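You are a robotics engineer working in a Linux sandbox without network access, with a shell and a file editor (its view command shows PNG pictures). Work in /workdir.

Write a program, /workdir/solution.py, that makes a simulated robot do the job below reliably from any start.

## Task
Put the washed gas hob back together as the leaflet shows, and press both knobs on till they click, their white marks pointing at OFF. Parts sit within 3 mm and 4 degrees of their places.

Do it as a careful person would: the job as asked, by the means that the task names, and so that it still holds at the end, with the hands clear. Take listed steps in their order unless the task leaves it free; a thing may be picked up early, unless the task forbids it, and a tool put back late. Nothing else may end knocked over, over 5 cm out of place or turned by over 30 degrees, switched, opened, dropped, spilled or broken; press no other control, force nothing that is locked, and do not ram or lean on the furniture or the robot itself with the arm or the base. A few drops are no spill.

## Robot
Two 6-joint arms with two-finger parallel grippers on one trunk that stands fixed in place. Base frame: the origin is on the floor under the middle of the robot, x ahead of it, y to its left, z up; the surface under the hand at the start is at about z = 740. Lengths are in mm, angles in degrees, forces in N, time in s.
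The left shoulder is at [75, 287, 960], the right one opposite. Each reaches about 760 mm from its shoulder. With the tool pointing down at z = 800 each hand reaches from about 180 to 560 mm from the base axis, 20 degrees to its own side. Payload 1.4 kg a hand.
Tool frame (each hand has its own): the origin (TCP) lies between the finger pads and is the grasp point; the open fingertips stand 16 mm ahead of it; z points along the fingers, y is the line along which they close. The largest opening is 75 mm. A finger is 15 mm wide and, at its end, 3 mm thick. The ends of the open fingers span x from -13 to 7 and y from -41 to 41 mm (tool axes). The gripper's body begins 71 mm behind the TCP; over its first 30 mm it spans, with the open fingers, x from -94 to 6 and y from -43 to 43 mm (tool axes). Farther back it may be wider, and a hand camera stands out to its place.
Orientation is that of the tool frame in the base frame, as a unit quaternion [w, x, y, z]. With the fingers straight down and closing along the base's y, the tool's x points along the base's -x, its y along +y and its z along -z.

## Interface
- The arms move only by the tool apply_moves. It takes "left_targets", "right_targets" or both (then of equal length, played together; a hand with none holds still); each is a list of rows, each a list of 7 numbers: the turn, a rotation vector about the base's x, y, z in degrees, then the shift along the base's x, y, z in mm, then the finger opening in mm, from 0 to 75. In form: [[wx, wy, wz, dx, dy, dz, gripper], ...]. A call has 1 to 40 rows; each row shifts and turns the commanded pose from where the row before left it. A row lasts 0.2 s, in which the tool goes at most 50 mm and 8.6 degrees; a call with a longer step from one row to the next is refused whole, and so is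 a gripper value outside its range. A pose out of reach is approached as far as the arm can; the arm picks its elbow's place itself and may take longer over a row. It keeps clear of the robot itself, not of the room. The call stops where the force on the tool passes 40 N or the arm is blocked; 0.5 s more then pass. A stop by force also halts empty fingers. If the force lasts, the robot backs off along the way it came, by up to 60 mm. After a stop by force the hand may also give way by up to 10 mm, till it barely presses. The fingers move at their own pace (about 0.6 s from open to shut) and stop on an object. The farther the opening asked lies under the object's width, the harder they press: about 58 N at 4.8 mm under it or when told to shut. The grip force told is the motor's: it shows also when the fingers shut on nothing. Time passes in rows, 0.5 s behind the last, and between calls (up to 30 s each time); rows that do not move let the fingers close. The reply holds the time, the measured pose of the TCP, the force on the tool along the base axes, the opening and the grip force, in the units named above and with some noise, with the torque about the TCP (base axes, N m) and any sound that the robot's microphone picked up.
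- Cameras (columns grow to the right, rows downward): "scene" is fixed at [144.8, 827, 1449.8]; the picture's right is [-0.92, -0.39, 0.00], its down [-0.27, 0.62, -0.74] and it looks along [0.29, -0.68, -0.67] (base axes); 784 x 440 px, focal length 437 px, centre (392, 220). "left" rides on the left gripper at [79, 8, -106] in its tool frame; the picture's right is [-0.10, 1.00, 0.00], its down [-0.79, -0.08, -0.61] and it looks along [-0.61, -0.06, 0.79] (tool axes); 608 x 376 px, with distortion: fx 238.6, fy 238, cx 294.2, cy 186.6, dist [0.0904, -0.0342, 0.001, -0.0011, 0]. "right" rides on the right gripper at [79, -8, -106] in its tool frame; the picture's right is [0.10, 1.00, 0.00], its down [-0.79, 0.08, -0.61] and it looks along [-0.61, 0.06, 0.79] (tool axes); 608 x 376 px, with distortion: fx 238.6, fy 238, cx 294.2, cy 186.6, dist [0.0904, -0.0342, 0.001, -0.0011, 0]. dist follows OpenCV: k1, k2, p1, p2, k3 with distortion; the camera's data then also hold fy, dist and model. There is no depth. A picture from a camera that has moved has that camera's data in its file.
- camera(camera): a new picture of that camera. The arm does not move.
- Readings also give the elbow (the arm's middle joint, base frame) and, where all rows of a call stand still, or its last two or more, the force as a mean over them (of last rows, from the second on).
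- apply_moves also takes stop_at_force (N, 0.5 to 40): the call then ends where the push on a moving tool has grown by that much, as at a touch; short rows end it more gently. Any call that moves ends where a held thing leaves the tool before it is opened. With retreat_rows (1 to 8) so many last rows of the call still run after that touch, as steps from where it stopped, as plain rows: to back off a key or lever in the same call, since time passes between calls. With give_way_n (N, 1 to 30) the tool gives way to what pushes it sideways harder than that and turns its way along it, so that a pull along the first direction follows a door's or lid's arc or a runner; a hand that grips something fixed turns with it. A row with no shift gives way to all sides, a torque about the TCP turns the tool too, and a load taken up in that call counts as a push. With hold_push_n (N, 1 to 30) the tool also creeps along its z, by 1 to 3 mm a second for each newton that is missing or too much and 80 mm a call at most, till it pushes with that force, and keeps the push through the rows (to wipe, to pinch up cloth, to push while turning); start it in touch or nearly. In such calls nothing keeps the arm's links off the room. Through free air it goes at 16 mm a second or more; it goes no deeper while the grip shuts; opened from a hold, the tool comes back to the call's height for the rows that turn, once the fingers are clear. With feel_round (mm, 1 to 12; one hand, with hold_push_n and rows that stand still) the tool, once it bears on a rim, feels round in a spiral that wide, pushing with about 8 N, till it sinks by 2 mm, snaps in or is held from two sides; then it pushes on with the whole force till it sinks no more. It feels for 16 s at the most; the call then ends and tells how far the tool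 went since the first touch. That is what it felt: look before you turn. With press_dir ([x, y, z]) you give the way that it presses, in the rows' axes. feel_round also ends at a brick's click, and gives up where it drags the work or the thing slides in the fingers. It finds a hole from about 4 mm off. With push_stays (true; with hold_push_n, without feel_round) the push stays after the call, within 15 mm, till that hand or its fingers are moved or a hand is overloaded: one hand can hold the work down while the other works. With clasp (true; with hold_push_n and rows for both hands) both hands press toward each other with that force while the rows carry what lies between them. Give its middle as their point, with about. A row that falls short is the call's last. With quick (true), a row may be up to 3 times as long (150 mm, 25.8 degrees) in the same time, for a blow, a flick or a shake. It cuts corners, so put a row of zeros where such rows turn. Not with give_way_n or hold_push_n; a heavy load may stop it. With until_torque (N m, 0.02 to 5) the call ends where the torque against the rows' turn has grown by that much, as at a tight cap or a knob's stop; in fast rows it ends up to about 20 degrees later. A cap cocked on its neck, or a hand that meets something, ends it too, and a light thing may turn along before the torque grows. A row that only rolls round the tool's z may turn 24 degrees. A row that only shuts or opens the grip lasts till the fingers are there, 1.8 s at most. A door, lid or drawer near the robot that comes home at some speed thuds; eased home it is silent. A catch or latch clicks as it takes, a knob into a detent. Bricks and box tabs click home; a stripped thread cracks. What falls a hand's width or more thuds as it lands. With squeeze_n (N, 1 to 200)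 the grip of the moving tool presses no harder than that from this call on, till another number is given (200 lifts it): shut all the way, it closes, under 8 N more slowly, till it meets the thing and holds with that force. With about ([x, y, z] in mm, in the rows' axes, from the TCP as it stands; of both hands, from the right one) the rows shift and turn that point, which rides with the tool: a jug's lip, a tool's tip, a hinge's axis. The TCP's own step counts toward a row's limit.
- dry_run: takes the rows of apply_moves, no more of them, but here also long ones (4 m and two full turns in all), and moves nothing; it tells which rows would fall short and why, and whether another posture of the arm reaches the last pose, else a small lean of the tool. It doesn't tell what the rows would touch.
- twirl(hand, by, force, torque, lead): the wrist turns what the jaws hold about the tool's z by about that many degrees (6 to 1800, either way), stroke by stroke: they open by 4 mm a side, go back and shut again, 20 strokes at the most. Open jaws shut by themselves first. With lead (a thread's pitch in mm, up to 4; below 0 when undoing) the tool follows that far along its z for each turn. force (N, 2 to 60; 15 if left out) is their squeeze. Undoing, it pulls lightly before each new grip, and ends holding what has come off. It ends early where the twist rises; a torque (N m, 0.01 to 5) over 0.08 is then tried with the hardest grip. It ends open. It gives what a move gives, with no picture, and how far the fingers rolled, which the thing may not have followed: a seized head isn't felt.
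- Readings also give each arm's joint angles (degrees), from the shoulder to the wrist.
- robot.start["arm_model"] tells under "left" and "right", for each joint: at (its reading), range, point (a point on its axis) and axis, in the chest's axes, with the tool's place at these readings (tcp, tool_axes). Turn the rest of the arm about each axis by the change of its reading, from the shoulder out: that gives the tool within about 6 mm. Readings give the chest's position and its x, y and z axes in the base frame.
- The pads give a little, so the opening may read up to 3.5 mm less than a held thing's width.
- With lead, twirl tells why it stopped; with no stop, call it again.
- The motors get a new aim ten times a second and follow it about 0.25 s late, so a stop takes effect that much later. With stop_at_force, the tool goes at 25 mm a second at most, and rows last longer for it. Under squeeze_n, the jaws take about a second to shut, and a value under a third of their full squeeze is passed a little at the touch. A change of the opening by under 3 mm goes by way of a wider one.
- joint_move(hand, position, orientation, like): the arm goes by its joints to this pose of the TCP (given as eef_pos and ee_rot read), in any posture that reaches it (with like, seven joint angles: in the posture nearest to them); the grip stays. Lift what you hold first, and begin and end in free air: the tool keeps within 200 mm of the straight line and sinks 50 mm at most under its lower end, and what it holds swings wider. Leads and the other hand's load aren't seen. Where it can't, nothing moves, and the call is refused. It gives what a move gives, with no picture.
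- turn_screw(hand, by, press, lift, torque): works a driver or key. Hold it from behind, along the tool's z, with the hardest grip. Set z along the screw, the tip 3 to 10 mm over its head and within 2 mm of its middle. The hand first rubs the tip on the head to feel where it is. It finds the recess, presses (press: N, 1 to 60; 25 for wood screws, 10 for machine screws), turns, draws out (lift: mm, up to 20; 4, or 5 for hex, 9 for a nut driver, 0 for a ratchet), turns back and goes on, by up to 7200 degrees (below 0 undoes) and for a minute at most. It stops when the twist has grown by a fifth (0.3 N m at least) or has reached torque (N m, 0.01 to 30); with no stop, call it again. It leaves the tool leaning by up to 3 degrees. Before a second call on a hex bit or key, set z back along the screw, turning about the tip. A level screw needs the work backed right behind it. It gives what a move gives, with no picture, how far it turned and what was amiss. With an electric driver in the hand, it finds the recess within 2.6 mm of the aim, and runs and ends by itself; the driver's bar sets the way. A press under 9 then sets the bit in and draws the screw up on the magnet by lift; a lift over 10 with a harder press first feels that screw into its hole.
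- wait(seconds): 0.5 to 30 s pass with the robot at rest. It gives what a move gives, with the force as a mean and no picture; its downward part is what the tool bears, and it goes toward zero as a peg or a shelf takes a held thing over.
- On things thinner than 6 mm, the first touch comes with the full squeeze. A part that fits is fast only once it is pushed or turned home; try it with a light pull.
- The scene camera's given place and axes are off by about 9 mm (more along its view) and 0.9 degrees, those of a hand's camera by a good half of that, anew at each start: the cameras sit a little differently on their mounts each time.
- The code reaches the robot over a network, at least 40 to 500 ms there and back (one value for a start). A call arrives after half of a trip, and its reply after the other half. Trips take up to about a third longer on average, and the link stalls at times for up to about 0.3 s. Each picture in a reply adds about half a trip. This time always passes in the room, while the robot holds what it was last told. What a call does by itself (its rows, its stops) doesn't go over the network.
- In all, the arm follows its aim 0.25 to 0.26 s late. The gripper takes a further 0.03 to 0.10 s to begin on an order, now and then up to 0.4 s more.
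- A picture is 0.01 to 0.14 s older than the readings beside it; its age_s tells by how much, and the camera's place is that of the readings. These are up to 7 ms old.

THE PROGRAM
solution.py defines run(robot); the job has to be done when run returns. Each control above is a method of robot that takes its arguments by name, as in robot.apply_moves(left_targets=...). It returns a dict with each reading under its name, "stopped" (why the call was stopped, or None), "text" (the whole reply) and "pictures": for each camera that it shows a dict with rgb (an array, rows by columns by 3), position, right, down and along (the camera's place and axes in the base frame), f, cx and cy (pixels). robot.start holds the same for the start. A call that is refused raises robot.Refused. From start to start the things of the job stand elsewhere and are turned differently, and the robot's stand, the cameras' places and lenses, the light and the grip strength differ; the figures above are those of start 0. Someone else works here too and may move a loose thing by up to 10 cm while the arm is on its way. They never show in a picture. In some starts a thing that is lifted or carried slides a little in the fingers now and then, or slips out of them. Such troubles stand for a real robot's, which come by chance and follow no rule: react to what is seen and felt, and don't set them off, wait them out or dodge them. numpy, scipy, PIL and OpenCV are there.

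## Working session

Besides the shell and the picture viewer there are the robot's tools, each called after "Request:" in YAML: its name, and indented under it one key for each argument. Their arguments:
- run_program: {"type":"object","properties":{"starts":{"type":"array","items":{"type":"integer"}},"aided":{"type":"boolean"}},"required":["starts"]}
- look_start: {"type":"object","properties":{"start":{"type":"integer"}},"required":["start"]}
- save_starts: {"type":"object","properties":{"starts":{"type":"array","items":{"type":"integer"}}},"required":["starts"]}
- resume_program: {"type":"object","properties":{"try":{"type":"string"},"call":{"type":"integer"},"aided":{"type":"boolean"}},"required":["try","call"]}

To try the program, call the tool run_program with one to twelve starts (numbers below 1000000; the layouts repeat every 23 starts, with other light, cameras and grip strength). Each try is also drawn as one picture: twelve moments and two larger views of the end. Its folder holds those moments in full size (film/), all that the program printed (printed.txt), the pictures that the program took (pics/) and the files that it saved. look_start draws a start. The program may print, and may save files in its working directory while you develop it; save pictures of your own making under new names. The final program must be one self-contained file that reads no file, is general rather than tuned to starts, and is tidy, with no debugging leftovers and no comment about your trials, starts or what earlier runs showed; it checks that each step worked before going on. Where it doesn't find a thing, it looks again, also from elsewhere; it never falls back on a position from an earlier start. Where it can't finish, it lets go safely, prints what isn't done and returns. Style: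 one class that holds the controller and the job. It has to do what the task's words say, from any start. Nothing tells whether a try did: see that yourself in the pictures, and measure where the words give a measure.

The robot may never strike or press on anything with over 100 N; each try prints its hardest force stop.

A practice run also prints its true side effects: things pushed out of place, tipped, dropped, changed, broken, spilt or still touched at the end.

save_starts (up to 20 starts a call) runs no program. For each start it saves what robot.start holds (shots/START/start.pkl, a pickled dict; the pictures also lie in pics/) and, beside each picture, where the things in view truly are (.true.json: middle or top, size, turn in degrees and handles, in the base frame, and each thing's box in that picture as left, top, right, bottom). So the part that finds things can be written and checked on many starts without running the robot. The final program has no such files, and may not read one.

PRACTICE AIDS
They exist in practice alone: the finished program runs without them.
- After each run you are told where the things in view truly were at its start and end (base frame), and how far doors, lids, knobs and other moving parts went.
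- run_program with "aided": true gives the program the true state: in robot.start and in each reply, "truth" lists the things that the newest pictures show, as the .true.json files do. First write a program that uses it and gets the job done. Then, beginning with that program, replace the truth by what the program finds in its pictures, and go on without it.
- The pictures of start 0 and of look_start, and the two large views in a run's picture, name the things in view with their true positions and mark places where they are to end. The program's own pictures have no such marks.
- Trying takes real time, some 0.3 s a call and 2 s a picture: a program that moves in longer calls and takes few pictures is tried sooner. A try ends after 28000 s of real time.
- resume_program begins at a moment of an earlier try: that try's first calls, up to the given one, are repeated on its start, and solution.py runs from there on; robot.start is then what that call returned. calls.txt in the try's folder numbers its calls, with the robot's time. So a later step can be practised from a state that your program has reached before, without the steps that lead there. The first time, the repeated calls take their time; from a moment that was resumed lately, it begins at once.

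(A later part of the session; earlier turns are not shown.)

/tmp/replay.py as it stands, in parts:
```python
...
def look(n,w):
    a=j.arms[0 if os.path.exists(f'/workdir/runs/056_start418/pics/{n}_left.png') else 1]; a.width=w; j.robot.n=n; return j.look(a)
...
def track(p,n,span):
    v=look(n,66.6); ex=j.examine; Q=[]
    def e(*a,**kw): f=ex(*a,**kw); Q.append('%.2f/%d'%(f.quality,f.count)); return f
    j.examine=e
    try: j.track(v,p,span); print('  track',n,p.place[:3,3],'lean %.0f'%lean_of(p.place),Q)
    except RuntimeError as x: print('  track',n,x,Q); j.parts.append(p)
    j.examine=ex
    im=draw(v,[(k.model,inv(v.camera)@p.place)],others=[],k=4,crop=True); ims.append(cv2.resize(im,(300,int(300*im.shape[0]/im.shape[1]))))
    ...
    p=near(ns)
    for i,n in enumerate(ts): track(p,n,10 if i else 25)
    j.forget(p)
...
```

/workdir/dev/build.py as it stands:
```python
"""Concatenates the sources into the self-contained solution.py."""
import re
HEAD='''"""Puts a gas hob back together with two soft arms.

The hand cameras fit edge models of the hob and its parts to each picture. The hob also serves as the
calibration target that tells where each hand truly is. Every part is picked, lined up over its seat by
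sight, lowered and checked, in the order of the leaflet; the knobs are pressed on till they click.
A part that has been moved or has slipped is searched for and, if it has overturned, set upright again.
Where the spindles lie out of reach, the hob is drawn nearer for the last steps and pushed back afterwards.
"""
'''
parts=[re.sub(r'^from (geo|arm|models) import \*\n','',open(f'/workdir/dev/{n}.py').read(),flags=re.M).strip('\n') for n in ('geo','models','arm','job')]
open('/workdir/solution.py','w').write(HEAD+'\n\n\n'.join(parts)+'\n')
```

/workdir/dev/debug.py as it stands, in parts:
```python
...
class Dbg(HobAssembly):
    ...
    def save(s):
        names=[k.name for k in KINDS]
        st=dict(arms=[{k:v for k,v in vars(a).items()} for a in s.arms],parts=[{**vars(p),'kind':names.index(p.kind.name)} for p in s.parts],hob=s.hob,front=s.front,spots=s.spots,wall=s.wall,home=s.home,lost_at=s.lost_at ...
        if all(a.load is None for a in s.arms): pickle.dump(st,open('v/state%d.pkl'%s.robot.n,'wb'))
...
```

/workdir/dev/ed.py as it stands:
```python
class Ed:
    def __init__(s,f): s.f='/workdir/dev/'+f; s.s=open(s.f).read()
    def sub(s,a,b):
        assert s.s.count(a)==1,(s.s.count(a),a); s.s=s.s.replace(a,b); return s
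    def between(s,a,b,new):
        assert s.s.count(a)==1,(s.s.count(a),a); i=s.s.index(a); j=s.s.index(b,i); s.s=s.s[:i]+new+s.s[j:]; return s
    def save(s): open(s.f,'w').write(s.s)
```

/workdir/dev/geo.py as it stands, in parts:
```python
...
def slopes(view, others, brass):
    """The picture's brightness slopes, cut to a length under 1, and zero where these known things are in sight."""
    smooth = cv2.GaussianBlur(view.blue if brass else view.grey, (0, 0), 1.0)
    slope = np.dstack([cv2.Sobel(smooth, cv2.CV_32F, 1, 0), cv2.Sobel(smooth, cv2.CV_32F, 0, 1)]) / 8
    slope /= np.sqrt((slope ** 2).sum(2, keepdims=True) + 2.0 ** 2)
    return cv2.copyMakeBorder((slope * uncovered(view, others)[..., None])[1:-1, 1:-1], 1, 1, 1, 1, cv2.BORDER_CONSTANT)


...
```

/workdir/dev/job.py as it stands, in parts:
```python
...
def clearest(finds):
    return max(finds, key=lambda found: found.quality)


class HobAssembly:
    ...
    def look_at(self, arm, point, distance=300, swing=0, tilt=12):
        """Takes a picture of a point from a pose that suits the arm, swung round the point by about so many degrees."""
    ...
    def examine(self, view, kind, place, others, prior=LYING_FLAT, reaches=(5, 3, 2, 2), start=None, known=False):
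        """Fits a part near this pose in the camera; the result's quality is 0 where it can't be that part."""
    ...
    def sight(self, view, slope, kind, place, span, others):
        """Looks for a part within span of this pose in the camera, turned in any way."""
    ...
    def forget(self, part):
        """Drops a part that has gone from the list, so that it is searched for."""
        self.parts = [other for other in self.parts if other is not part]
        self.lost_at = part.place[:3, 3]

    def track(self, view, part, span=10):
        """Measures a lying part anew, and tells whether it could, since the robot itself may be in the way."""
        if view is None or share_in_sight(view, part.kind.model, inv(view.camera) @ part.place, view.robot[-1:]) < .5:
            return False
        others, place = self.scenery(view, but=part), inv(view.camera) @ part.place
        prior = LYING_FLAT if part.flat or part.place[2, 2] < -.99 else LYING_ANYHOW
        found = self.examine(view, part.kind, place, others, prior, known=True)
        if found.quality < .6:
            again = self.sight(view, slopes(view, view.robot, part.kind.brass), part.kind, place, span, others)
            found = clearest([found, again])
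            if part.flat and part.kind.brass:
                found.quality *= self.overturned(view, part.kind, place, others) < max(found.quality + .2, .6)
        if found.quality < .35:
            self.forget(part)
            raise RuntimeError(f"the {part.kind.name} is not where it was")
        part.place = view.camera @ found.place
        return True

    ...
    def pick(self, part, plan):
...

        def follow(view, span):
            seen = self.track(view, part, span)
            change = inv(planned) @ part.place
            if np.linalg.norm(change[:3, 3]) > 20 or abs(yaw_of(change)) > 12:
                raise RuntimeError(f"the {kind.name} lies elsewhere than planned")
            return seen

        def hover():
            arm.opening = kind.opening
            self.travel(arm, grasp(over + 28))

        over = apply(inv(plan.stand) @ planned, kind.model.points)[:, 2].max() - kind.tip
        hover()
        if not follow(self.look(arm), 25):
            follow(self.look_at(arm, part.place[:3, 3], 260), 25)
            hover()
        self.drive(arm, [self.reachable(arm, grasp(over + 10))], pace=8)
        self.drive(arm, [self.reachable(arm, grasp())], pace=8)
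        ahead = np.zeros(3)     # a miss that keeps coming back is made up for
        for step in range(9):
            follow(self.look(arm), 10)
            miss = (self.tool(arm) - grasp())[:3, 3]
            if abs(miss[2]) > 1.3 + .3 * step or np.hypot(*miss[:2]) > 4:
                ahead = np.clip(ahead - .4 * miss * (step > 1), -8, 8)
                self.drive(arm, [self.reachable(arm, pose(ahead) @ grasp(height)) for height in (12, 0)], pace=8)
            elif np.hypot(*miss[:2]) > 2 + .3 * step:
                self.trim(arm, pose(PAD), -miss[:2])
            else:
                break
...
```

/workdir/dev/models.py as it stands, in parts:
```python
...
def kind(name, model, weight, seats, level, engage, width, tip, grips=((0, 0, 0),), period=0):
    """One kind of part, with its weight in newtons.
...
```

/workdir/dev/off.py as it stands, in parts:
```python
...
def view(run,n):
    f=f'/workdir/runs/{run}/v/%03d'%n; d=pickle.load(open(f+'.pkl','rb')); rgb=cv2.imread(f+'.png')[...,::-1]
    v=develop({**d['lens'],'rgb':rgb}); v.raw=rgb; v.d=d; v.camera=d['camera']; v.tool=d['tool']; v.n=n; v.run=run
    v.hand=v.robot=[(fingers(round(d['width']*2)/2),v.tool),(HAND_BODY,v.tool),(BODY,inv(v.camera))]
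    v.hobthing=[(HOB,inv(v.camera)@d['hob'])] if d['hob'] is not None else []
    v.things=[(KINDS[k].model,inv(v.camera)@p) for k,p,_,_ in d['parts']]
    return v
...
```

```bash
cd /workdir/dev && cat > /tmp/e.py <<'E'
from ed import Ed
e=Ed('job.py')
e.sub('''    def track(self, view, part, span=10):
''','''    def track(self, view, part, close=True):
''')
e.sub('''        found = self.examine(view, part.kind, place, others, prior, known=True)
        if found.quality < .6:
            again = self.sight(view, slopes(view, view.robot, part.kind.brass), part.kind, place, span, others)
            found = clearest([found, again])
''','''        span, least = (10, .22) if close else (25, .35)     # from close by, a glossy part mirrors the hand
        found = self.examine(view, part.kind, place, others, prior, known=True)
        if found.quality < .6:
            again = self.sight(view, slopes(view, view.robot, part.kind.brass), part.kind, place, span, others)
            if again.quality > max(found.quality + .15, .45):       # a weaker find may be the part's shadow
                found = again
''')
e.sub('''        if found.quality < .35:
            self.forget(part)
            raise RuntimeError(f"the {part.kind.name} is not where it was")
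        part.place = view.camera @ found.place
''','''        if found.quality < least:
            self.forget(part)
            raise RuntimeError(f"the {part.kind.name} is not where it was")
        if found.quality > .35:
            part.place = view.camera @ found.place
''')
e.sub('''        def follow(view, span):
            seen = self.track(view, part, span)
''','''        def follow(view, close):
            seen = self.track(view, part, close)
''')
e.sub('''        if not follow(self.look(arm), 25):
            follow(self.look_at(arm, part.place[:3, 3], 260), 25)
''','''        if not follow(self.look(arm), close=False):
            follow(self.look_at(arm, part.place[:3, 3], 260), close=False)
''')
e.sub("follow(self.look(arm), 10)","follow(self.look(arm), close=True)")
e.save()
E
PYTHONPATH=. python3 /tmp/e.py && sed -i 's/# from close by, a glossy part mirrors the hand/# from close by, less of its outline shows/' job.py && grep -n "\.track(\|def track(" job.py debug.py; sed -i 's/track(p,n,10 if i else 25)/track(p,n,bool(i))/' /tmp/replay.py && python3 /tmp/replay.py 2>&1 | tail -40; cat /tmp/stub418.py; cat usedev.sh; cat debug.py
```

```text
job.py:585:    def track(self, view, part, close=True):
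job.py:732:            seen = self.track(view, part, close)
job.py:1016:            self.track(self.look(plan.arm), part)
near (200, 202, 205) small burner cap [ 336.6 -178.4  740.3] lean 0 q 0.97 True
  track 208 [ 337.4 -178.1  740. ] lean 0 ['0.65/40']
  track 211 [ 337.4 -178.1  740. ] lean 0 ['0.27/17', '0.40/25']
  track 213 [ 340.5 -178.   740.3] lean 0 ['0.49/31', '0.49/31']
  track 215 [ 340.9 -177.9  740.3] lean 0 ['0.54/34', '0.54/34']
  track 217 [ 340.6 -177.1  740.3] lean 0 ['0.54/34', '0.56/35']
near (223, 225, 227) small burner cap [ 337.3 -178.9  740.6] lean 0 q 0.94 True
  track 232 [ 339.6 -179.6  740.4] lean 0 ['0.47/29', '0.40/25']
  track 235 [ 340.3 -181.8  739.9] lean 0 ['0.43/30', '0.30/20']
  track 237 [ 340.6 -181.7  739.8] lean 0 ['0.47/33', '0.41/27']
  track 239 [ 340.1 -181.6  739.8] lean 0 ['0.40/28', '0.00/19']
  track 241 [ 342.3 -181.   739.7] lean 0 ['0.45/31', '0.47/31']
near (251, 254, 256) small burner cap [ 351.  -188.2  742. ] lean 11 q 0.77 False
  track 258 [ 351.4 -187.8  742.6] lean 9 ['0.44/28', '0.50/29']
  track 262 [ 351.4 -187.8  742.6] lean 9 ['0.23/16']
near (266, 268, 270) small burner cap [ 350.7 -187.7  741.4] lean 0 q 0.79 True
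  track 275 the small burner cap is not where it was ['0.26/16']
near (281, 284, 286) small burner cap [ 351.1 -188.2  742.1] lean 0 q 0.77 True
  track 288 [ 352.8 -186.1  742.3] lean 0 ['0.44/26', '0.46/26']
  track 291 [ 352.8 -186.1  742.3] lean 0 ['0.26/15']
near (296, 298, 300) small burner cap [ 350.8 -188.2  742.3] lean 0 q 0.75 True
  track 305 [ 352.7 -186.5  742.8] lean 0 ['0.43/25', '0.39/21']
  track 308 [ 352.7 -186.5  742.8] lean 0 ['0.24/15']
near (314, 317, 319) small burner cap [ 350.6 -188.1  742. ] lean 0 q 0.78 True
  track 321 [ 352.6 -186.2  742.3] lean 0 ['0.48/27', '0.52/29']
  track 324 [ 353.2 -186.2  742.1] lean 0 ['0.39/22', '0.32/20']
import sys; sys.path.insert(0,'/workdir/dev')
import debug
from job import *
def patch(d):
    for a in d.arms:
        a.q=d.joints_in(d.robot.start,a); a.command=forward(0,a.q); a.astray=True; a.posture=d.robot.start[a.name+'_joint angles']
        a.width=a.opening=min(d.robot.start[a.name+'_gripper_width'],75); a.parked=a.name=='left'
def run(robot): debug.run(robot,stop='pan support',resume=('057_start418',150),patch=patch)
cat > /workdir/solution.py <<'F'
import sys; sys.path.insert(0,'/workdir/dev'); import debug
def run(robot): debug.run(robot,stop=None)
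F
"""Development wrapper: logs, overlays, checkpoints."""
import sys,pickle,time,traceback,os,json
sys.path.insert(0,'/workdir/dev')
import job
from job import *
from util import draw
np.set_printoptions(precision=1,suppress=True,linewidth=200)
class Spy:
    def __init__(s,robot): s.r=robot; s.n=0; s.start=robot.start; s.Refused=robot.Refused; s.truth=None; s.t=0; s.last=None; s.log=None
    def __getattr__(s,k):
        f=getattr(s.r,k)
        def g(**a):
            r=f(**a); s.n+=1; s.truth=r.get('truth') or s.truth; s.t=r.get('t',s.t)
            if k=='camera': s.pic=r['pictures'][a['camera']]
            else:
                s.last=r
                ex=[l for l in r['text'].split('\n') if not l.startswith(('t:','left_','right_','chest','stops so far','left joints','right joints'))]
                if ex and s.log: s.log('  REPLY',ex)
            return r
        return g
def d6(a,b):
    d=offset(a,b); return '[%.1f %.1f %.1f | %.1f %.1f %.1f]'%(*d[:3],*np.degrees(d[3:]))
class Dbg(HobAssembly):
    KEEP=True
    def new_arm(s,*a): return None if s.resumed else super().new_arm(*a)
    def __init__(s,robot,resume=None):
        s.resumed=resume; s.target=None; s.stop=None; s.f=open('log.txt','w'); s.t0=time.time(); s.nv=0; s.rec=[]; os.makedirs('v',exist_ok=True); s.quiet=False
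        robot=Spy(robot); robot.log=s.log; super().__init__(robot)
        if resume: s.restore('/workdir/runs/%s/v/state%d.pkl'%resume,resume[1])
    def log(s,*a): print('%d %.0f'%(s.robot.n,s.robot.t),*a,file=s.f,flush=True)
    def look(s,arm):
        x0=arm.calibration.copy(); v=super().look(arm); s.nv+=1; v.n=s.nv; s.view=v
        h=getattr(v,'hob',None)
        inn=d6(true_tool(arm,v.q,x0),true_tool(arm,v.q,arm.calibration))
        s.log('look',v.n,arm.name,'hob',h and '%.2f %d'%(h.share,h.count),'innov',inn)
        if s.KEEP:
            cv2.imwrite('v/%03d.png'%v.n,np.asarray(s.robot.pic['rgb'])[...,::-1])
            pickle.dump(dict(lens={k:w for k,w in s.robot.pic.items() if k!='rgb'},camera=v.camera,tool=v.tool,width=arm.width,hob=s.hob,arm=arm.name,q=v.q,play=arm.play,truth=s.robot.truth,
                parts=[(KINDS.index(p.kind) if False else [k.name for k in KINDS].index(p.kind.name),v.camera@v.tool@arm.grip if p is arm.load else p.place,p is arm.load,p.seat) for p in s.parts]),open('v/%03d.pkl'%v.n,'wb'))
        return v
    def drive(s,arm,w,pace=24,free=True):
        a=s.tool(arm); q0=arm.q; b0=arm.bias; super().drive(arm,w,pace,free); s.rec.append(dict(n=s.robot.n,side=arm.side,q0=q0,w=w,bias=b0,aim=inverse(0,arm.command),q=arm.q,pace=pace,free=free,load=arm.load and arm.load.kind.name,at=arm.load and arm.grip[:3,3])); g=true_tool(arm,w[-1],arm.calibration)
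        if pace<18: s.log('  drive' if free else '  press',(g-a)[:3,3],'err',(s.tool(arm)-g)[:3,3],'bias',np.degrees(arm.bias),*(() if free else ('F',np.array(s.robot.last[arm.name+'_ft_force']))))
    def trim(s,arm,frame,shift,turn=None):
        s.log('  trim',shift,turn and round(turn,1)); super().trim(arm,frame,shift,turn)
    def cross(s,arm,goal):
        super().cross(arm,goal); s.log('  cross',arm.name,goal[:3,3],'err',(s.tool(arm)-goal)[:3,3])
    def set_fingers(s,arm,o,**k):
        a=s.tool(arm); super().set_fingers(arm,o,**k); s.log('  fingers',o,arm.width,'moved',(s.tool(arm)-a)[:3,3])
    def examine(s,view,kind,place,others,*a,**k):
        f=super().examine(view,kind,place,others,*a,**k)
        s.ex=getattr(s,'ex',[])[-8:]+[f]
        if not s.quiet: s.log('  examine',kind.name,'q %.2f share %.2f n %d'%(f.quality,f.share,f.count),d6(place,f.place))
        return f
    def collect(s,*a,**k):
        s.quiet=True; t=time.time(); n=len(s.parts); super().collect(*a,**k); s.quiet=False
        for p in s.parts[n:]: s.log('  found',p.kind.name,p.place[:3,3],'yaw %.0f q %.2f'%(yaw_of(p.place),p.quality))
        s.log('collect %.1fs'%(time.time()-t),'missing',[k.name for k in KINDS if s.missing(k)])
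    def choose(s,part,stand,*a):
        p=super().choose(part,stand,*a); _,az,tilt=s.tried[-1]
        s.log('PLAN',part.kind.name,p.arm.name,'lean %.0f'%lean_of(part.place),'tilt',tilt,'az %.0f'%wrap(az),'cost %.1f'%p.cost,'to',p.site[:3,3],p.way); return p
    def plan_righting(s,part):
        p=super().plan_righting(part); s.log('RIGHTING to lean %.0f'%lean_of(p.target)); return p
    def measure(s,*a):
        s.quiet=True; f=super().measure(*a); s.quiet=False; s.cands.append(f); return f
    def measure_seat(s,*a):
        s.quiet=True; f=super().measure_seat(*a); s.quiet=False; s.cands.append(f); return f
    def tip_upright(s,plan):
        s.log('TIP'); super().tip_upright(plan)
    def sightings(s,*a):
        q=s.quiet; s.quiet=True; r=list(super().sightings(*a)); s.quiet=q; return r
    def search_near(s,kind,near):
        s.cands=[]; t=time.time(); c=time.process_time(); n=s.nv; super().search_near(kind,near)
        T=[t for t in s.robot.truth or [] if t['name']==kind.name]; T=T and min(T,key=lambda t:np.hypot(*(np.array(t['centre'])-near)[:2]))
        s.log('NEAR',kind.name,'views',n+1,s.nv,'near',near,'truth',T and (T['centre'],T['tilt']),'cpu %.0f'%(time.process_time()-c),'missing' if s.missing(kind) else 'found')
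        last=None
        for f in sorted(s.cands,key=lambda f:-f.quality)[:12]:
            c=apply(f.place,(0,0,kind.height/2))
            if last is None or np.abs(last-[*c,lean_of(f.place)/3]).max()>2: s.log('   CAND q %.2f'%f.quality,c,'lean %.0f'%lean_of(f.place),'flat'*int(f.flat))
            last=np.array([*c,lean_of(f.place)/3])
    def track_load(s,view):
        arm=view.arm; g=arm.grip; g0=arm.first_grip; s.quiet=True; s.ex=[]; super().track_load(view); s.quiet=False
        s.log('  load q','%.2f'%s.ex[0].quality,'%.2f'%max([0]+[f.quality for f in s.ex[1:]]),'SLID' if g0 is not arm.first_grip else '',d6(g0,arm.grip),'' if s.target is None else 'off '+d6(s.target,s.tool(arm)@arm.grip))
    def insert(s,arm,target):
        s.target=target; s.log('PUT',arm.load.kind.name,True)
        if s.drops and [k.name for k in KINDS].index(arm.load.kind.name)>=s.first and (arm.load.kind.name,s.index) not in s.dropped: s.dropped.add((arm.load.kind.name,s.index)); s.armed=True
        super().insert(arm,target); s.target=None
    first=0; drops=None; armed=False; dropped=set(); rng=np.random.default_rng(1)
    def send(s,arm,aims):
        if s.armed and arm.load is not None:
            s.armed=False; share=s.rng.uniform(*s.drops); super().send(arm,aims[:max(int(share*len(aims)),2)])
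            s.log('DROP',arm.load.kind.name,'%.2f'%share,(s.tool(arm)@arm.grip)[:3,3]); s.set_fingers(arm,arm.width+8); s.set_fingers(arm,0)
            raise RuntimeError('dropped on purpose')
        super().send(arm,aims)
    def lay_down(s,arm,target):
        s.target=target; s.log('PUT',arm.load.kind.name,False); super().lay_down(arm,target); s.target=None
    def press_home(s,arm):
        r=super().press_home(arm); s.log('PRESSED',r,s.robot.last.get(arm.name+'_mean force')); return r
    def recover(s,arm):
        s.log('RECOVER',arm.name,arm.load and arm.load.kind.name,arm.width); super().recover(arm)
    fails=0
    def search(s,kind):
        s.save(); s.log('SEARCH',kind.name,s.lost_at)
        try: super().search(kind)
        except LookupError as e: s.log('TROUBLE',e); raise
    def advance(s,kind,index):
        s.legs+=1
        if s.legs>8: raise KeyboardInterrupt
        s.save()
        try: return super().advance(kind,index)
        except RuntimeError as e: s.log('TROUBLE',e); raise
    def draw_near(s):
        s.save(); s.log('DRAW_NEAR')
        try: return super().draw_near()
        except RuntimeError as e: s.log('TROUBLE',e); raise
    def walk_hob(s,*a):
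        s.save(); s.log('WALK',a[1],d6(s.front,a[0]))
        try: return super().walk_hob(*a)
        except RuntimeError as e: s.log('TROUBLE',e); raise
    def move_hob(s,c):
        super().move_hob(c); l=s.robot.last
        if s.home is not None: s.log('  hob',s.hob[:2,3],'%.1f'%yaw_of(s.hob),*[(np.array(l[a.name+'_ft_force']),a.width,np.degrees(inverse(0,a.command)-a.q),s.tool(a)[:3,3]) for a in s.arms if not a.parked])
    def pick(s,part,plan):
        s.target=None; super().pick(part,plan)
    def is_seated(s,arm,part,target):
        r=super().is_seated(arm,part,target); s.log('SEATED',part.kind.name,r,d6(target,part.place)); return r
    def install(s,kind,index):
        s.index=index; s.legs=0; s.save(); s.log('INSTALL',kind.name,index,'real %.0f cpu %.0f'%(time.time()-s.t0,time.process_time())); pickle.dump(s.rec,open('rec.pkl','wb'))
        if s.stop in ((kind.name,index),kind.name): raise KeyboardInterrupt
        return super().install(kind,index)
    def save(s):
        names=[k.name for k in KINDS]
        st=dict(arms=[{k:v for k,v in vars(a).items()} for a in s.arms],parts=[{**vars(p),'kind':names.index(p.kind.name)} for p in s.parts],hob=s.hob,front=s.front,spots=s.spots,wall=s.wall,home=s.home,lost_at=s.lost_at)
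        if all(a.load is None for a in s.arms): pickle.dump(st,open('v/state%d.pkl'%s.robot.n,'wb'))
    def restore(s,path,n):
        st=pickle.load(open(path,'rb')); s.robot.n=n
        s.arms=[SimpleNamespace(**{'finger_sightings':9,'astray':False,**a}) for a in st['arms']]; s.parts=[SimpleNamespace(**{'flat':p['seat'] is None,**p,'kind':KINDS[p['kind']]}) for p in st['parts']]
        s.hob,s.front,s.spots,s.wall=st['hob'],st['front'],st['spots'],st.get('wall',-460); s.lost_at=st.get('lost_at'); s.home=st.get('home',s.front); s.home=s.home@pose(yaw=0 if s.home[0,1]>0 else 180)
def verdict(truth,first):
    hob=[t for t in truth if t['name']=='gas hob'][0]; H=pose(hob['centre'],yaw=hob['yaw']); h0=[t for t in first if t['name']=='gas hob'][0]
    Z={'drip ring':798,'large burner crown':811,'small burner crown':811,'large burner cap':822,'small burner cap':822,'pan support':815,'knob bezel':794,'hob knob':814}
    bad=[]; worst=[0,0]; n=0
    for t in truth:
        k=[k for k in KINDS if k.name==t['name']]
        if not k: continue
        k=k[0]; n+=1; p=apply(inv(H),t['centre']); d=min(np.hypot(*(p-s[:3,3])[:2]) for s in k.seats); a=abs(wrap(t['yaw']-hob['yaw'],k.period)) if k.period else 0
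        worst=[max(worst[0],d),max(worst[1],a)]
        if d>3.4 or abs(t['centre'][2]-Z[k.name])>1 or a>4 or t['tilt']>3: bad.append((k.name,round(d,1),t['centre'][2]-Z[k.name],a,t['tilt']))
    return 'VERDICT %s n=%d worst %.1f mm %.0f deg hob moved %.0f mm %.0f deg'%(bad or 'OK',n,*worst,np.linalg.norm(np.subtract(hob['centre'],h0['centre'])),wrap(hob['yaw']-h0['yaw']))
def run(robot,stop=None,resume=None,drops=None,patch=None):
    cv2.setNumThreads(1); job.print=lambda *a:None
    d=Dbg(robot,resume); d.stop=stop; d.drops=drops; d.rng=np.random.default_rng(int(abs(robot.start['left_eef_pos'][0])*10))
    if resume:
        d.survey=lambda:None; del STEPS[:sum(p.seat is not None for p in d.parts)]
    if patch: patch(d)
    try: d.run()
    except KeyboardInterrupt: pass
    except Exception: d.log(traceback.format_exc()); print(traceback.format_exc()[-600:])
    try: d.log(verdict(robot.camera(camera='scene')['truth'],robot.start['truth']))
    except Exception as x: d.log('VERDICT none',repr(x))
    d.log('END real %.0fs cpu %.0f'%(time.time()-d.t0,time.process_time())); pickle.dump(d.rec,open('rec.pkl','wb'))
    for a in d.arms: d.log(a.name,np.degrees(a.calibration[:18]).round(2).tolist(),a.calibration[18:21],np.degrees(a.calibration[21:24]),a.calibration[24:27],a.calibration[36])
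```

```bash
cd /workdir && python3 dev/build.py && cp solution.py dev/solution_v8.py && diff dev/solution_v7.py solution.py; awk 'length>120' solution.py | wc -l; python3 -m pyflakes solution.py 2>&1 | head
```

```text
1254c1254
<     def track(self, view, part, span=10):
---
>     def track(self, view, part, close=True):
1259a1260
>         span, least = (10, .22) if close else (25, .35)     # from close by, less of its outline shows
1263c1264,1265
<             found = clearest([found, again])
---
>             if again.quality > max(found.quality + .15, .45):       # a weaker find may be the part's shadow
>                 found = again
1266c1268
<         if found.quality < .35:
---
>         if found.quality < least:
1269c1271,1272
<         part.place = view.camera @ found.place
---
>         if found.quality > .35:
>             part.place = view.camera @ found.place
1397,1398c1400,1401
<         def follow(view, span):
<             seen = self.track(view, part, span)
---
>         def follow(view, close):
>             seen = self.track(view, part, close)
1410,1411c1413,1414
<         if not follow(self.look(arm), 25):
<             follow(self.look_at(arm, part.place[:3, 3], 260), 25)
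---
>         if not follow(self.look(arm), close=False):
>             follow(self.look_at(arm, part.place[:3, 3], 260), close=False)
1417c1420
<             follow(self.look(arm), 10)
---
>             follow(self.look(arm), close=True)
0
python3.13: No module named pyflakes
```

Request:
run_program:
  starts: [423,424,425,426,427,428,429,430,431,433,434,455]
  aided: false

```text
start 423: the program ran to its end; ended at 753 s after 320 calls; force stops 0; side effects: none; picture: runs/059_start423/film.png
truly, at the start (base frame, mm): gas hob middle [526.0, -19.0, 776.0], turned -87.0 degrees; drip ring middle [356.0, 367.0, 748.0], turned -3.0 degrees; large burner crown middle [333.0, -322.0, 749.0], turned 37.0 degrees; large burner cap middle [327.0, 114.0, 748.0], turned -92.0 degrees; pan support middle [579.0, 337.0, 765.0], turned 158.0 degrees; knob bezel middle [332.0, 48.0, 744.0], turned -90.0 degrees; drip ring middle [396.0, -465.0, 748.0], turned -43.0 degrees; small burner crown middle [414.0, 224.0, 749.0], turned -161.0 degrees; small burner cap middle [344.0, -194.0, 748.0], turned -50.0 degrees; pan support middle [612.0, -375.0, 765.0], turned 92.0 degrees; knob bezel middle [300.0, 181.0, 744.0], turned -3.0 degrees; hob knob middle [358.0, -121.0, 755.0], turned -78.0 degrees; hob knob middle [487.0, -263.0, 755.0], turned -59.0 degrees
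truly, at the end (base frame, mm): gas hob middle [526.0, -19.0, 776.0], turned -87.0 degrees; drip ring middle [556.0, 75.0, 798.0], turned -24.0 degrees; large burner crown middle [556.0, 76.0, 811.0], turned 138.0 degrees; large burner cap middle [555.0, 76.0, 822.0], turned -90.0 degrees; pan support middle [557.0, 75.0, 815.0], turned -177.0 degrees; knob bezel middle [443.0, -115.0, 794.0], turned -117.0 degrees; drip ring middle [564.0, -110.0, 798.0], turned 13.0 degrees; small burner crown middle [565.0, -110.0, 811.0], turned -147.0 degrees; small burner cap middle [564.0, -110.0, 822.0], turned -47.0 degrees; pan support middle [565.0, -109.0, 815.0], turned 93.0 degrees; knob bezel middle [434.0, 69.0, 794.0], turned 31.0 degrees; hob knob middle [434.0, 70.0, 814.0], turned -87.0 degrees; hob knob middle [443.0, -116.0, 814.0], turned -86.0 degrees; colander middle [230.0, 780.0, 953.0], turned 110.0 degrees; pot of basil middle [-10.0, 720.0, 1000.0], turned 90.0 degrees
Trying again: the drip ring has slipped out of the fingers
The hob is put together.

start 424: the program ran to its end; ended at 831 s after 352 calls; force stops 0; side effects: none; picture: runs/059_start424/film.png
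truly, at the start (base frame, mm): gas hob middle [540.0, 14.0, 776.0], turned -88.0 degrees; drip ring middle [419.0, 389.0, 748.0], turned -13.0 degrees; large burner crown middle [356.0, -295.0, 749.0], turned -67.0 degrees; large burner cap middle [346.0, -80.0, 748.0], turned -96.0 degrees; pan support middle [623.0, 375.0, 765.0], turned 1.0 degrees; knob bezel middle [498.0, 272.0, 744.0], turned 100.0 degrees; drip ring middle [329.0, -428.0, 748.0], turned -108.0 degrees; small burner crown middle [355.0, 213.0, 749.0], turned 59.0 degrees; small burner cap middle [361.0, -202.0, 748.0], turned -110.0 degrees; pan support middle [665.0, -326.0, 765.0], turned 73.0 degrees; knob bezel middle [446.0, -252.0, 744.0], turned -66.0 degrees; hob knob middle [354.0, 102.0, 755.0], turned -62.0 degrees; hob knob middle [455.0, -370.0, 755.0], turned -166.0 degrees
truly, at the end (base frame, mm): gas hob middle [540.0, 14.0, 776.0], turned -88.0 degrees; drip ring middle [571.0, 107.0, 798.0], turned -63.0 degrees; large burner crown middle [571.0, 108.0, 811.0], turned -36.0 degrees; large burner cap middle [571.0, 108.0, 822.0], turned -53.0 degrees; pan support middle [572.0, 108.0, 815.0], turned 2.0 degrees; knob bezel middle [448.0, 104.0, 794.0], turned 91.0 degrees; drip ring middle [577.0, -77.0, 798.0], turned -48.0 degrees; small burner crown middle [577.0, -78.0, 811.0], turned 22.0 degrees; small burner cap middle [577.0, -78.0, 822.0], turned -97.0 degrees; pan support middle [577.0, -78.0, 815.0], turned 92.0 degrees; knob bezel middle [454.0, -82.0, 794.0], turned -63.0 degrees; hob knob middle [449.0, 104.0, 814.0], turned -87.0 degrees; hob knob middle [455.0, -82.0, 814.0], turned -88.0 degrees
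Trying again: the pan support is not where it was
The hob is put together.

start 425: the program ran to its end; ended at 779 s after 335 calls; force stops 0; side effects: none; picture: runs/059_start425/film.png
truly, at the start (base frame, mm): gas hob middle [572.0, 15.0, 776.0], turned -91.0 degrees; drip ring middle [444.0, 409.0, 748.0], turned -71.0 degrees; large burner crown middle [465.0, -311.0, 749.0], turned -87.0 degrees; large burner cap middle [542.0, 283.0, 748.0], turned -174.0 degrees; pan support middle [690.0, 327.0, 765.0], turned -83.0 degrees; knob bezel middle [406.0, 111.0, 744.0], turned -84.0 degrees; drip ring middle [400.0, -418.0, 748.0], turned 1.0 degrees; small burner crown middle [413.0, 258.0, 749.0], turned -26.0 degrees; small burner cap middle [389.0, -190.0, 748.0], turned -87.0 degrees; pan support middle [659.0, -365.0, 765.0], turned 95.0 degrees; knob bezel middle [381.0, -125.0, 744.0], turned -94.0 degrees; hob knob middle [363.0, -9.0, 755.0], turned 138.0 degrees; hob knob middle [565.0, -228.0, 755.0], turned -127.0 degrees; colander middle [280.0, 830.0, 953.0], turned 110.0 degrees
truly, at the end (base frame, mm): gas hob middle [572.0, 15.0, 776.0], turned -91.0 degrees; drip ring middle [609.0, 106.0, 798.0], turned -101.0 degrees; large burner crown middle [609.0, 107.0, 811.0], turned -29.0 degrees; large burner cap middle [609.0, 107.0, 822.0], turned 174.0 degrees; pan support middle [608.0, 107.0, 815.0], turned -91.0 degrees; knob bezel middle [487.0, 109.0, 794.0], turned -115.0 degrees; drip ring middle [605.0, -78.0, 798.0], turned 57.0 degrees; small burner crown middle [604.0, -78.0, 811.0], turned -48.0 degrees; small burner cap middle [605.0, -78.0, 822.0], turned -100.0 degrees; pan support middle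 [605.0, -78.0, 815.0], turned 89.0 degrees; knob bezel middle [483.0, -76.0, 794.0], turned -95.0 degrees; hob knob middle [486.0, 109.0, 814.0], turned -91.0 degrees; hob knob middle [482.0, -76.0, 814.0], turned -92.0 degrees
Trying again: the right arm was stopped: stopped in row 25 (right hand): the held thing left the tool; the commanded pose is now the measured one
The hob is put together.

start 426: the program ran to its end; ended at 1570 s after 701 calls; force stops 2, the hardest at 40 N; side effects: none; picture: runs/059_start426/film.png
truly, at the start (base frame, mm): gas hob middle [658.0, -8.0, 776.0], turned 90.0 degrees; drip ring middle [455.0, 468.0, 748.0], turned 40.0 degrees; large burner crown middle [414.0, -211.0, 749.0], turned -79.0 degrees; large burner cap middle [467.0, 313.0, 748.0], turned -78.0 degrees; pan support middle [636.0, 392.0, 765.0], turned 165.0 degrees; knob bezel middle [412.0, 156.0, 744.0], turned -27.0 degrees; drip ring middle [462.0, -353.0, 748.0], turned 87.0 degrees; small burner crown middle [386.0, 293.0, 749.0], turned 177.0 degrees; small burner cap middle [476.0, -94.0, 748.0], turned -112.0 degrees; pan support middle [636.0, -321.0, 765.0], turned 80.0 degrees; knob bezel middle [427.0, -25.0, 744.0], turned -100.0 degrees; hob knob middle [445.0, 41.0, 755.0], turned -47.0 degrees; hob knob middle [487.0, -182.0, 755.0], turned 55.0 degrees
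truly, at the end (base frame, mm): gas hob middle [655.0, -11.0, 776.0], turned 90.0 degrees; drip ring middle [621.0, 82.0, 798.0], turned -34.0 degrees; large burner crown middle [620.0, -103.0, 811.0], turned -60.0 degrees; large burner cap middle [620.0, -102.0, 822.0], turned -139.0 degrees; pan support middle [621.0, 82.0, 815.0], turned 180.0 degrees; knob bezel middle [743.0, 82.0, 794.0], turned -29.0 degrees; drip ring middle [619.0, -103.0, 798.0], turned 120.0 degrees; small burner crown middle [621.0, 82.0, 811.0], turned 117.0 degrees; small burner cap middle [621.0, 81.0, 822.0], turned -93.0 degrees; pan support middle [620.0, -103.0, 815.0], turned 90.0 degrees; knob bezel middle [742.0, -104.0, 794.0], turned -131.0 degrees; hob knob middle [744.0, 82.0, 814.0], turned 90.0 degrees; hob knob middle [743.0, -104.0, 814.0], turned 90.0 degrees
Trying again: the left arm was stopped: stopped in row 5 (left hand): the force on the tool passed its limit at 40 N (the readings are from after the stop); the commanded pose is now the measured one
Trying again: the left arm was stopped: stopped in row 5 (left hand): the force on the tool passed its limit at 40 N (the readings are from after the stop); the commanded pose is now the measured one
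The hob is put together.

start 427: the program ran to its end; ended at 736 s after 312 calls; force stops 0; side effects: none; picture: runs/059_start427/film.png
truly, at the start (base frame, mm): gas hob middle [586.0, -69.0, 776.0], turned -87.0 degrees; drip ring middle [410.0, 304.0, 748.0], turned 2.0 degrees; large burner crown middle [385.0, -414.0, 749.0], turned 179.0 degrees; large burner cap middle [372.0, 90.0, 748.0], turned -80.0 degrees; pan support middle [598.0, 247.0, 765.0], turned -106.0 degrees; knob bezel middle [404.0, -33.0, 744.0], turned -98.0 degrees; drip ring middle [367.0, -529.0, 748.0], turned -79.0 degrees; small burner crown middle [434.0, 176.0, 749.0], turned 128.0 degrees; small burner cap middle [405.0, -210.0, 748.0], turned -31.0 degrees; pan support middle [701.0, -441.0, 765.0], turned -160.0 degrees; knob bezel middle [322.0, -50.0, 744.0], turned -140.0 degrees; hob knob middle [492.0, -326.0, 755.0], turned -150.0 degrees; hob knob middle [397.0, -296.0, 755.0], turned -133.0 degrees; potato middle [580.0, 690.0, 937.0], turned 90.0 degrees
truly, at the end (base frame, mm): gas hob middle [586.0, -69.0, 776.0], turned -87.0 degrees; drip ring middle [616.0, 25.0, 798.0], turned -57.0 degrees; large burner crown middle [615.0, 26.0, 811.0], turned -88.0 degrees; large burner cap middle [615.0, 25.0, 822.0], turned -57.0 degrees; pan support middle [616.0, 26.0, 815.0], turned -87.0 degrees; knob bezel middle [493.0, 19.0, 794.0], turned -95.0 degrees; drip ring middle [626.0, -160.0, 798.0], turned -16.0 degrees; small burner crown middle [625.0, -160.0, 811.0], turned 112.0 degrees; small burner cap middle [626.0, -160.0, 822.0], turned -38.0 degrees; pan support middle [626.0, -160.0, 815.0], turned -177.0 degrees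; knob bezel middle [503.0, -167.0, 794.0], turned -177.0 degrees; hob knob middle [503.0, -167.0, 814.0], turned -87.0 degrees; hob knob middle [493.0, 19.0, 814.0], turned -88.0 degrees
The hob is put together.

start 428: the program ran to its end; ended at 944 s after 390 calls; force stops 0; side effects: none; picture: runs/059_start428/film.png
truly, at the start (base frame, mm): gas hob middle [597.0, 34.0, 776.0], turned -88.0 degrees; drip ring middle [474.0, 451.0, 748.0], turned 144.0 degrees; large burner crown middle [383.0, -225.0, 749.0], turned -94.0 degrees; large burner cap middle [418.0, 120.0, 748.0], turned 175.0 degrees; pan support middle [645.0, 365.0, 765.0], turned 176.0 degrees; knob bezel middle [336.0, 24.0, 744.0], turned 126.0 degrees; drip ring middle [418.0, -360.0, 748.0], turned 13.0 degrees; small burner crown middle [409.0, 281.0, 749.0], turned -123.0 degrees; small burner cap middle [416.0, -133.0, 748.0], turned -51.0 degrees; pan support middle [595.0, -316.0, 765.0], turned 115.0 degrees; knob bezel middle [345.0, -43.0, 744.0], turned -11.0 degrees; hob knob middle [417.0, -8.0, 755.0], turned -110.0 degrees; hob knob middle [459.0, -242.0, 755.0], turned -168.0 degrees
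truly, at the end (base frame, mm): gas hob middle [597.0, 34.0, 776.0], turned -88.0 degrees; drip ring middle [628.0, 128.0, 798.0], turned 143.0 degrees; large burner crown middle [628.0, 129.0, 811.0], turned -50.0 degrees; large burner cap middle [628.0, 128.0, 822.0], turned 169.0 degrees; pan support middle [629.0, 128.0, 815.0], turned -178.0 degrees; knob bezel middle [506.0, 124.0, 794.0], turned 149.0 degrees; drip ring middle [636.0, -58.0, 798.0], turned 69.0 degrees; small burner crown middle [635.0, -57.0, 811.0], turned -159.0 degrees; small burner cap middle [635.0, -57.0, 822.0], turned -59.0 degrees; pan support middle [635.0, -57.0, 815.0], turned 92.0 degrees; knob bezel middle [512.0, -62.0, 794.0], turned -26.0 degrees; hob knob middle [506.0, 124.0, 814.0], turned -88.0 degrees; hob knob middle [513.0, -62.0, 814.0], turned -89.0 degrees
Trying again: the drip ring is not where it was
Trying again: the left arm was stopped: stopped in row 11 (left hand): the held thing left the tool; the commanded pose is now the measured one
Trying again: the right arm was stopped: stopped in row 9 (right hand): the held thing left the tool; the commanded pose is now the measured one
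The hob is put together.

start 429: the program ran to its end; ended at 768 s after 345 calls; force stops 0; side effects: none; picture: runs/059_start429/film.png
truly, at the start (base frame, mm): gas hob middle [545.0, 49.0, 776.0], turned -89.0 degrees; drip ring middle [412.0, 484.0, 748.0], turned 108.0 degrees; large burner crown middle [359.0, -142.0, 749.0], turned -110.0 degrees; large burner cap middle [371.0, 356.0, 748.0], turned 165.0 degrees; pan support middle [600.0, 424.0, 765.0], turned 6.0 degrees; knob bezel middle [265.0, 127.0, 744.0], turned -120.0 degrees; drip ring middle [362.0, -369.0, 748.0], turned -155.0 degrees; small burner crown middle [373.0, 230.0, 749.0], turned -13.0 degrees; small burner cap middle [308.0, 12.0, 748.0], turned -1.0 degrees; pan support middle [602.0, -282.0, 765.0], turned 130.0 degrees; knob bezel middle [300.0, 249.0, 744.0], turned -154.0 degrees; hob knob middle [329.0, 109.0, 755.0], turned 170.0 degrees; hob knob middle [429.0, -227.0, 755.0], turned -107.0 degrees
truly, at the end (base frame, mm): gas hob middle [545.0, 49.0, 776.0], turned -89.0 degrees; drip ring middle [579.0, 142.0, 798.0], turned 63.0 degrees; large burner crown middle [579.0, 143.0, 811.0], turned -60.0 degrees; large burner cap middle [579.0, 143.0, 822.0], turned 135.0 degrees; pan support middle [579.0, 142.0, 815.0], turned 1.0 degrees; knob bezel middle [459.0, -45.0, 794.0], turned -170.0 degrees; drip ring middle [581.0, -43.0, 798.0], turned -94.0 degrees; small burner crown middle [581.0, -44.0, 811.0], turned -74.0 degrees; small burner cap middle [581.0, -44.0, 822.0], turned -31.0 degrees; pan support middle [581.0, -43.0, 815.0], turned 91.0 degrees; knob bezel middle [456.0, 141.0, 794.0], turned -134.0 degrees; hob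 knob middle [456.0, 141.0, 814.0], turned -89.0 degrees; hob knob middle [459.0, -45.0, 814.0], turned -89.0 degrees
Trying again: the small burner crown is not where it was
The hob is put together.

start 430: the program ran to its end; ended at 724 s after 349 calls; force stops 0; side effects: none; picture: runs/059_start430/film.png
truly, at the start (base frame, mm): gas hob middle [588.0, -21.0, 776.0], turned -90.0 degrees; drip ring middle [418.0, 360.0, 748.0], turned 128.0 degrees; large burner crown middle [378.0, -281.0, 749.0], turned -75.0 degrees; large burner cap middle [484.0, 222.0, 748.0], turned -5.0 degrees; pan support middle [719.0, 273.0, 765.0], turned -79.0 degrees; knob bezel middle [375.0, 59.0, 744.0], turned 58.0 degrees; drip ring middle [419.0, -414.0, 748.0], turned -42.0 degrees; small burner crown middle [368.0, 152.0, 749.0], turned -23.0 degrees; small burner cap middle [382.0, -199.0, 748.0], turned -158.0 degrees; pan support middle [591.0, -377.0, 765.0], turned -91.0 degrees; knob bezel middle [370.0, -116.0, 744.0], turned -67.0 degrees; hob knob middle [362.0, -23.0, 755.0], turned -69.0 degrees; hob knob middle [461.0, -268.0, 755.0], turned 154.0 degrees; potato middle [580.0, 740.0, 937.0], turned 90.0 degrees
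truly, at the end (base frame, mm): gas hob middle [588.0, -21.0, 776.0], turned -90.0 degrees; drip ring middle [622.0, 72.0, 798.0], turned 111.0 degrees; large burner crown middle [622.0, 72.0, 811.0], turned -34.0 degrees; large burner cap middle [623.0, 72.0, 822.0], turned 26.0 degrees; pan support middle [623.0, 72.0, 815.0], turned -90.0 degrees; knob bezel middle [500.0, 72.0, 794.0], turned 70.0 degrees; drip ring middle [622.0, -114.0, 798.0], turned 7.0 degrees; small burner crown middle [622.0, -114.0, 811.0], turned -61.0 degrees; small burner cap middle [622.0, -113.0, 822.0], turned -158.0 degrees; pan support middle [622.0, -114.0, 815.0], turned -90.0 degrees; knob bezel middle [499.0, -115.0, 794.0], turned -96.0 degrees; hob knob middle [500.0, 72.0, 814.0], turned -90.0 degrees; hob knob middle [500.0, -114.0, 814.0], turned -90.0 degrees
The hob is put together.

start 431: the program ran to its end; ended at 747 s after 313 calls; force stops 0; side effects: none; picture: runs/059_start431/film.png
truly, at the start (base frame, mm): gas hob middle [418.0, 102.0, 776.0], turned -84.0 degrees; drip ring middle [282.0, 421.0, 748.0], turned -98.0 degrees; large burner crown middle [227.0, -213.0, 749.0], turned -91.0 degrees; large burner cap middle [202.0, 219.0, 748.0], turned 8.0 degrees; pan support middle [479.0, 424.0, 765.0], turned 54.0 degrees; knob bezel middle [232.0, 148.0, 744.0], turned -90.0 degrees; drip ring middle [222.0, -347.0, 748.0], turned 159.0 degrees; small burner crown middle [212.0, 316.0, 749.0], turned 89.0 degrees; small burner cap middle [312.0, -216.0, 748.0], turned -81.0 degrees; pan support middle [546.0, -281.0, 765.0], turned 100.0 degrees; knob bezel middle [222.0, 91.0, 744.0], turned -1.0 degrees; hob knob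 middle [219.0, 18.0, 755.0], turned -73.0 degrees; hob knob middle [381.0, -262.0, 755.0], turned -137.0 degrees; leaflet middle [683.0, 48.0, 873.0], turned -92.0 degrees
truly, at the end (base frame, mm): gas hob middle [418.0, 102.0, 776.0], turned -84.0 degrees; drip ring middle [441.0, 198.0, 798.0], turned -171.0 degrees; large burner crown middle [442.0, 197.0, 811.0], turned -155.0 degrees; large burner cap middle [203.0, 301.0, 748.0], turned 2.0 degrees; pan support middle [479.0, 424.0, 765.0], turned 54.0 degrees; knob bezel middle [232.0, 148.0, 744.0], turned -90.0 degrees; drip ring middle [462.0, 14.0, 798.0], turned -81.0 degrees; small burner crown middle [461.0, 12.0, 811.0], turned 112.0 degrees; small burner cap middle [312.0, -216.0, 748.0], turned -81.0 degrees; pan support middle [546.0, -281.0, 765.0], turned 100.0 degrees; knob bezel middle [222.0, 91.0, 744.0], turned -1.0 degrees; hob knob middle [219.0, 18.0, 755.0], turned -73.0 degrees; hob knob middle [381.0, -262.0, 755.0], turned -137.0 degrees
Trying again: the left arm was stopped: stopped in row 7 (left hand): the held thing left the tool; the commanded pose is now the measured one
Trying again: the left arm was stopped: left hand out of reach, approached as far as the arm can
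Trying again: the fingers closed to 0.0 mm on the large burner cap
Trying again: the left hand does not come to rest at the large burner cap
Trying again: the left arm was stopped: stopped in row 5 (left hand): the held thing left the tool; the commanded pose is now the measured one
Trying again: the left arm was stopped: left hand out of reach, approached as far as the arm can
Trying again: the left arm was stopped: left hand out of reach, approached as far as the arm can
Trying again: the left arm was stopped: left hand out of reach, approached as far as the arm can
Trying again: the left arm was stopped: left hand out of reach, approached as far as the arm can
Trying again: the left arm was stopped: left hand out of reach, approached as far as the arm can
Trying again: the left arm was stopped: left hand out of reach, approached as far as the arm can
Trying again: the left arm was stopped: left hand out of reach, approached as far as the arm can
Trying again: the left arm was stopped: left hand out of reach, approached as far as the arm can
Trying again: the left arm was stopped: left hand out of reach, approached as far as the arm can
Trying again: the left arm was stopped: left hand out of reach, approached as far as the arm can
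Trying again: the left arm was stopped: left hand out of reach, approached as far as the arm can
Not in place: large burner cap, small burner cap, pan support, pan support, knob bezel, knob bezel, hob knob, hob knob

start 433: the program ran to its end; ended at 742 s after 369 calls; force stops 0; side effects: none; picture: runs/059_start433/film.png
truly, at the start (base frame, mm): gas hob middle [508.0, 70.0, 776.0], turned -90.0 degrees; drip ring middle [365.0, 459.0, 748.0], turned 101.0 degrees; large burner crown middle [316.0, -248.0, 749.0], turned -175.0 degrees; large burner cap middle [336.0, 237.0, 748.0], turned 0.0 degrees; pan support middle [626.0, 377.0, 765.0], turned -159.0 degrees; knob bezel middle [318.0, 108.0, 744.0], turned 4.0 degrees; drip ring middle [378.0, -352.0, 748.0], turned -178.0 degrees; small burner crown middle [448.0, 334.0, 749.0], turned -23.0 degrees; small burner cap middle [338.0, -124.0, 748.0], turned -99.0 degrees; pan support middle [561.0, -253.0, 765.0], turned -148.0 degrees; knob bezel middle [294.0, -51.0, 744.0], turned 39.0 degrees; hob knob middle [335.0, 45.0, 755.0], turned 93.0 degrees; hob knob middle [415.0, -231.0, 755.0], turned -41.0 degrees
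truly, at the end (base frame, mm): gas hob middle [508.0, 70.0, 776.0], turned -90.0 degrees; drip ring middle [543.0, 163.0, 798.0], turned 61.0 degrees; large burner crown middle [543.0, 163.0, 811.0], turned -115.0 degrees; large burner cap middle [542.0, 163.0, 822.0], turned -11.0 degrees; pan support middle [543.0, 162.0, 815.0], turned 180.0 degrees; knob bezel middle [420.0, 163.0, 794.0], turned 24.0 degrees; drip ring middle [543.0, -22.0, 798.0], turned -124.0 degrees; small burner crown middle [543.0, -23.0, 811.0], turned -64.0 degrees; small burner cap middle [543.0, -23.0, 822.0], turned -99.0 degrees; pan support middle [542.0, -24.0, 815.0], turned -180.0 degrees; knob bezel middle [420.0, -23.0, 794.0], turned 84.0 degrees; hob knob middle [420.0, 163.0, 814.0], turned -90.0 degrees; hob knob middle [420.0, -23.0, 814.0], turned -90.0 degrees
Trying again: the knob bezel is not where it was
The hob is put together.

start 434: the program ran to its end; ended at 673 s after 291 calls; force stops 0; side effects: none; picture: runs/059_start434/film.png
truly, at the start (base frame, mm): gas hob middle [480.0, -3.0, 776.0], turned -88.0 degrees; drip ring middle [308.0, 403.0, 748.0], turned 21.0 degrees; large burner crown middle [287.0, -240.0, 749.0], turned -18.0 degrees; large burner cap middle [268.0, 140.0, 748.0], turned -2.0 degrees; pan support middle [566.0, 330.0, 765.0], turned -152.0 degrees; knob bezel middle [426.0, 265.0, 744.0], turned -3.0 degrees; drip ring middle [297.0, -428.0, 748.0], turned -176.0 degrees; small burner crown middle [332.0, 255.0, 749.0], turned -18.0 degrees; small burner cap middle [286.0, -134.0, 748.0], turned -26.0 degrees; pan support middle [635.0, -340.0, 765.0], turned 163.0 degrees; knob bezel middle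 [303.0, -55.0, 744.0], turned -179.0 degrees; hob knob middle [295.0, 29.0, 755.0], turned -113.0 degrees; hob knob middle [424.0, -369.0, 755.0], turned -168.0 degrees
truly, at the end (base frame, mm): gas hob middle [480.0, -3.0, 776.0], turned -88.0 degrees; drip ring middle [512.0, 90.0, 798.0], turned -27.0 degrees; large burner crown middle [511.0, 91.0, 811.0], turned 14.0 degrees; large burner cap middle [511.0, 90.0, 822.0], turned 31.0 degrees; pan support middle [511.0, 91.0, 815.0], turned -178.0 degrees; knob bezel middle [389.0, 86.0, 794.0], turned -20.0 degrees; drip ring middle [519.0, -94.0, 798.0], turned -125.0 degrees; small burner crown middle [517.0, -95.0, 811.0], turned -65.0 degrees; small burner cap middle [517.0, -95.0, 822.0], turned -54.0 degrees; pan support middle [518.0, -94.0, 815.0], turned -178.0 degrees; knob bezel middle [396.0, -99.0, 794.0], turned 172.0 degrees; hob knob middle [389.0, 87.0, 814.0], turned -88.0 degrees; hob knob middle [396.0, -99.0, 814.0], turned -88.0 degrees
The hob is put together.

start 455: the program ran to its end; ended at 871 s after 358 calls; force stops 0; side effects: none; picture: runs/059_start455/film.png
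truly, at the start (base frame, mm): gas hob middle [573.0, 0.0, 776.0], turned -84.0 degrees; drip ring middle [441.0, 419.0, 748.0], turned 17.0 degrees; large burner crown middle [376.0, -257.0, 749.0], turned 132.0 degrees; large burner cap middle [373.0, 202.0, 748.0], turned 92.0 degrees; pan support middle [670.0, 364.0, 765.0], turned 122.0 degrees; knob bezel middle [365.0, 83.0, 744.0], turned -101.0 degrees; drip ring middle [499.0, -409.0, 748.0], turned 147.0 degrees; small burner crown middle [502.0, 306.0, 749.0], turned 176.0 degrees; small burner cap middle [358.0, -152.0, 748.0], turned -77.0 degrees; pan support middle [761.0, -346.0, 765.0], turned 62.0 degrees; knob bezel middle [363.0, -85.0, 744.0], turned -94.0 degrees; hob knob middle [384.0, 4.0, 755.0], turned -47.0 degrees; hob knob middle [552.0, -285.0, 755.0], turned -81.0 degrees; colander middle [280.0, 830.0, 953.0], turned 110.0 degrees
truly, at the end (base frame, mm): gas hob middle [573.0, 0.0, 776.0], turned -84.0 degrees; drip ring middle [597.0, 96.0, 798.0], turned -26.0 degrees; large burner crown middle [597.0, 96.0, 811.0], turned 170.0 degrees; large burner cap middle [597.0, 96.0, 822.0], turned 108.0 degrees; pan support middle [598.0, 95.0, 815.0], turned 96.0 degrees; knob bezel middle [475.0, 84.0, 794.0], turned -74.0 degrees; drip ring middle [616.0, -89.0, 798.0], turned -161.0 degrees; small burner crown middle [616.0, -89.0, 811.0], turned 131.0 degrees; small burner cap middle [617.0, -88.0, 822.0], turned -110.0 degrees; pan support middle [616.0, -89.0, 815.0], turned 96.0 degrees; knob bezel middle [495.0, -101.0, 794.0], turned -127.0 degrees; hob knob middle [476.0, 83.0, 814.0], turned -83.0 degrees; hob knob middle [495.0, -102.0, 814.0], turned -84.0 degrees
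The hob is put together.
```

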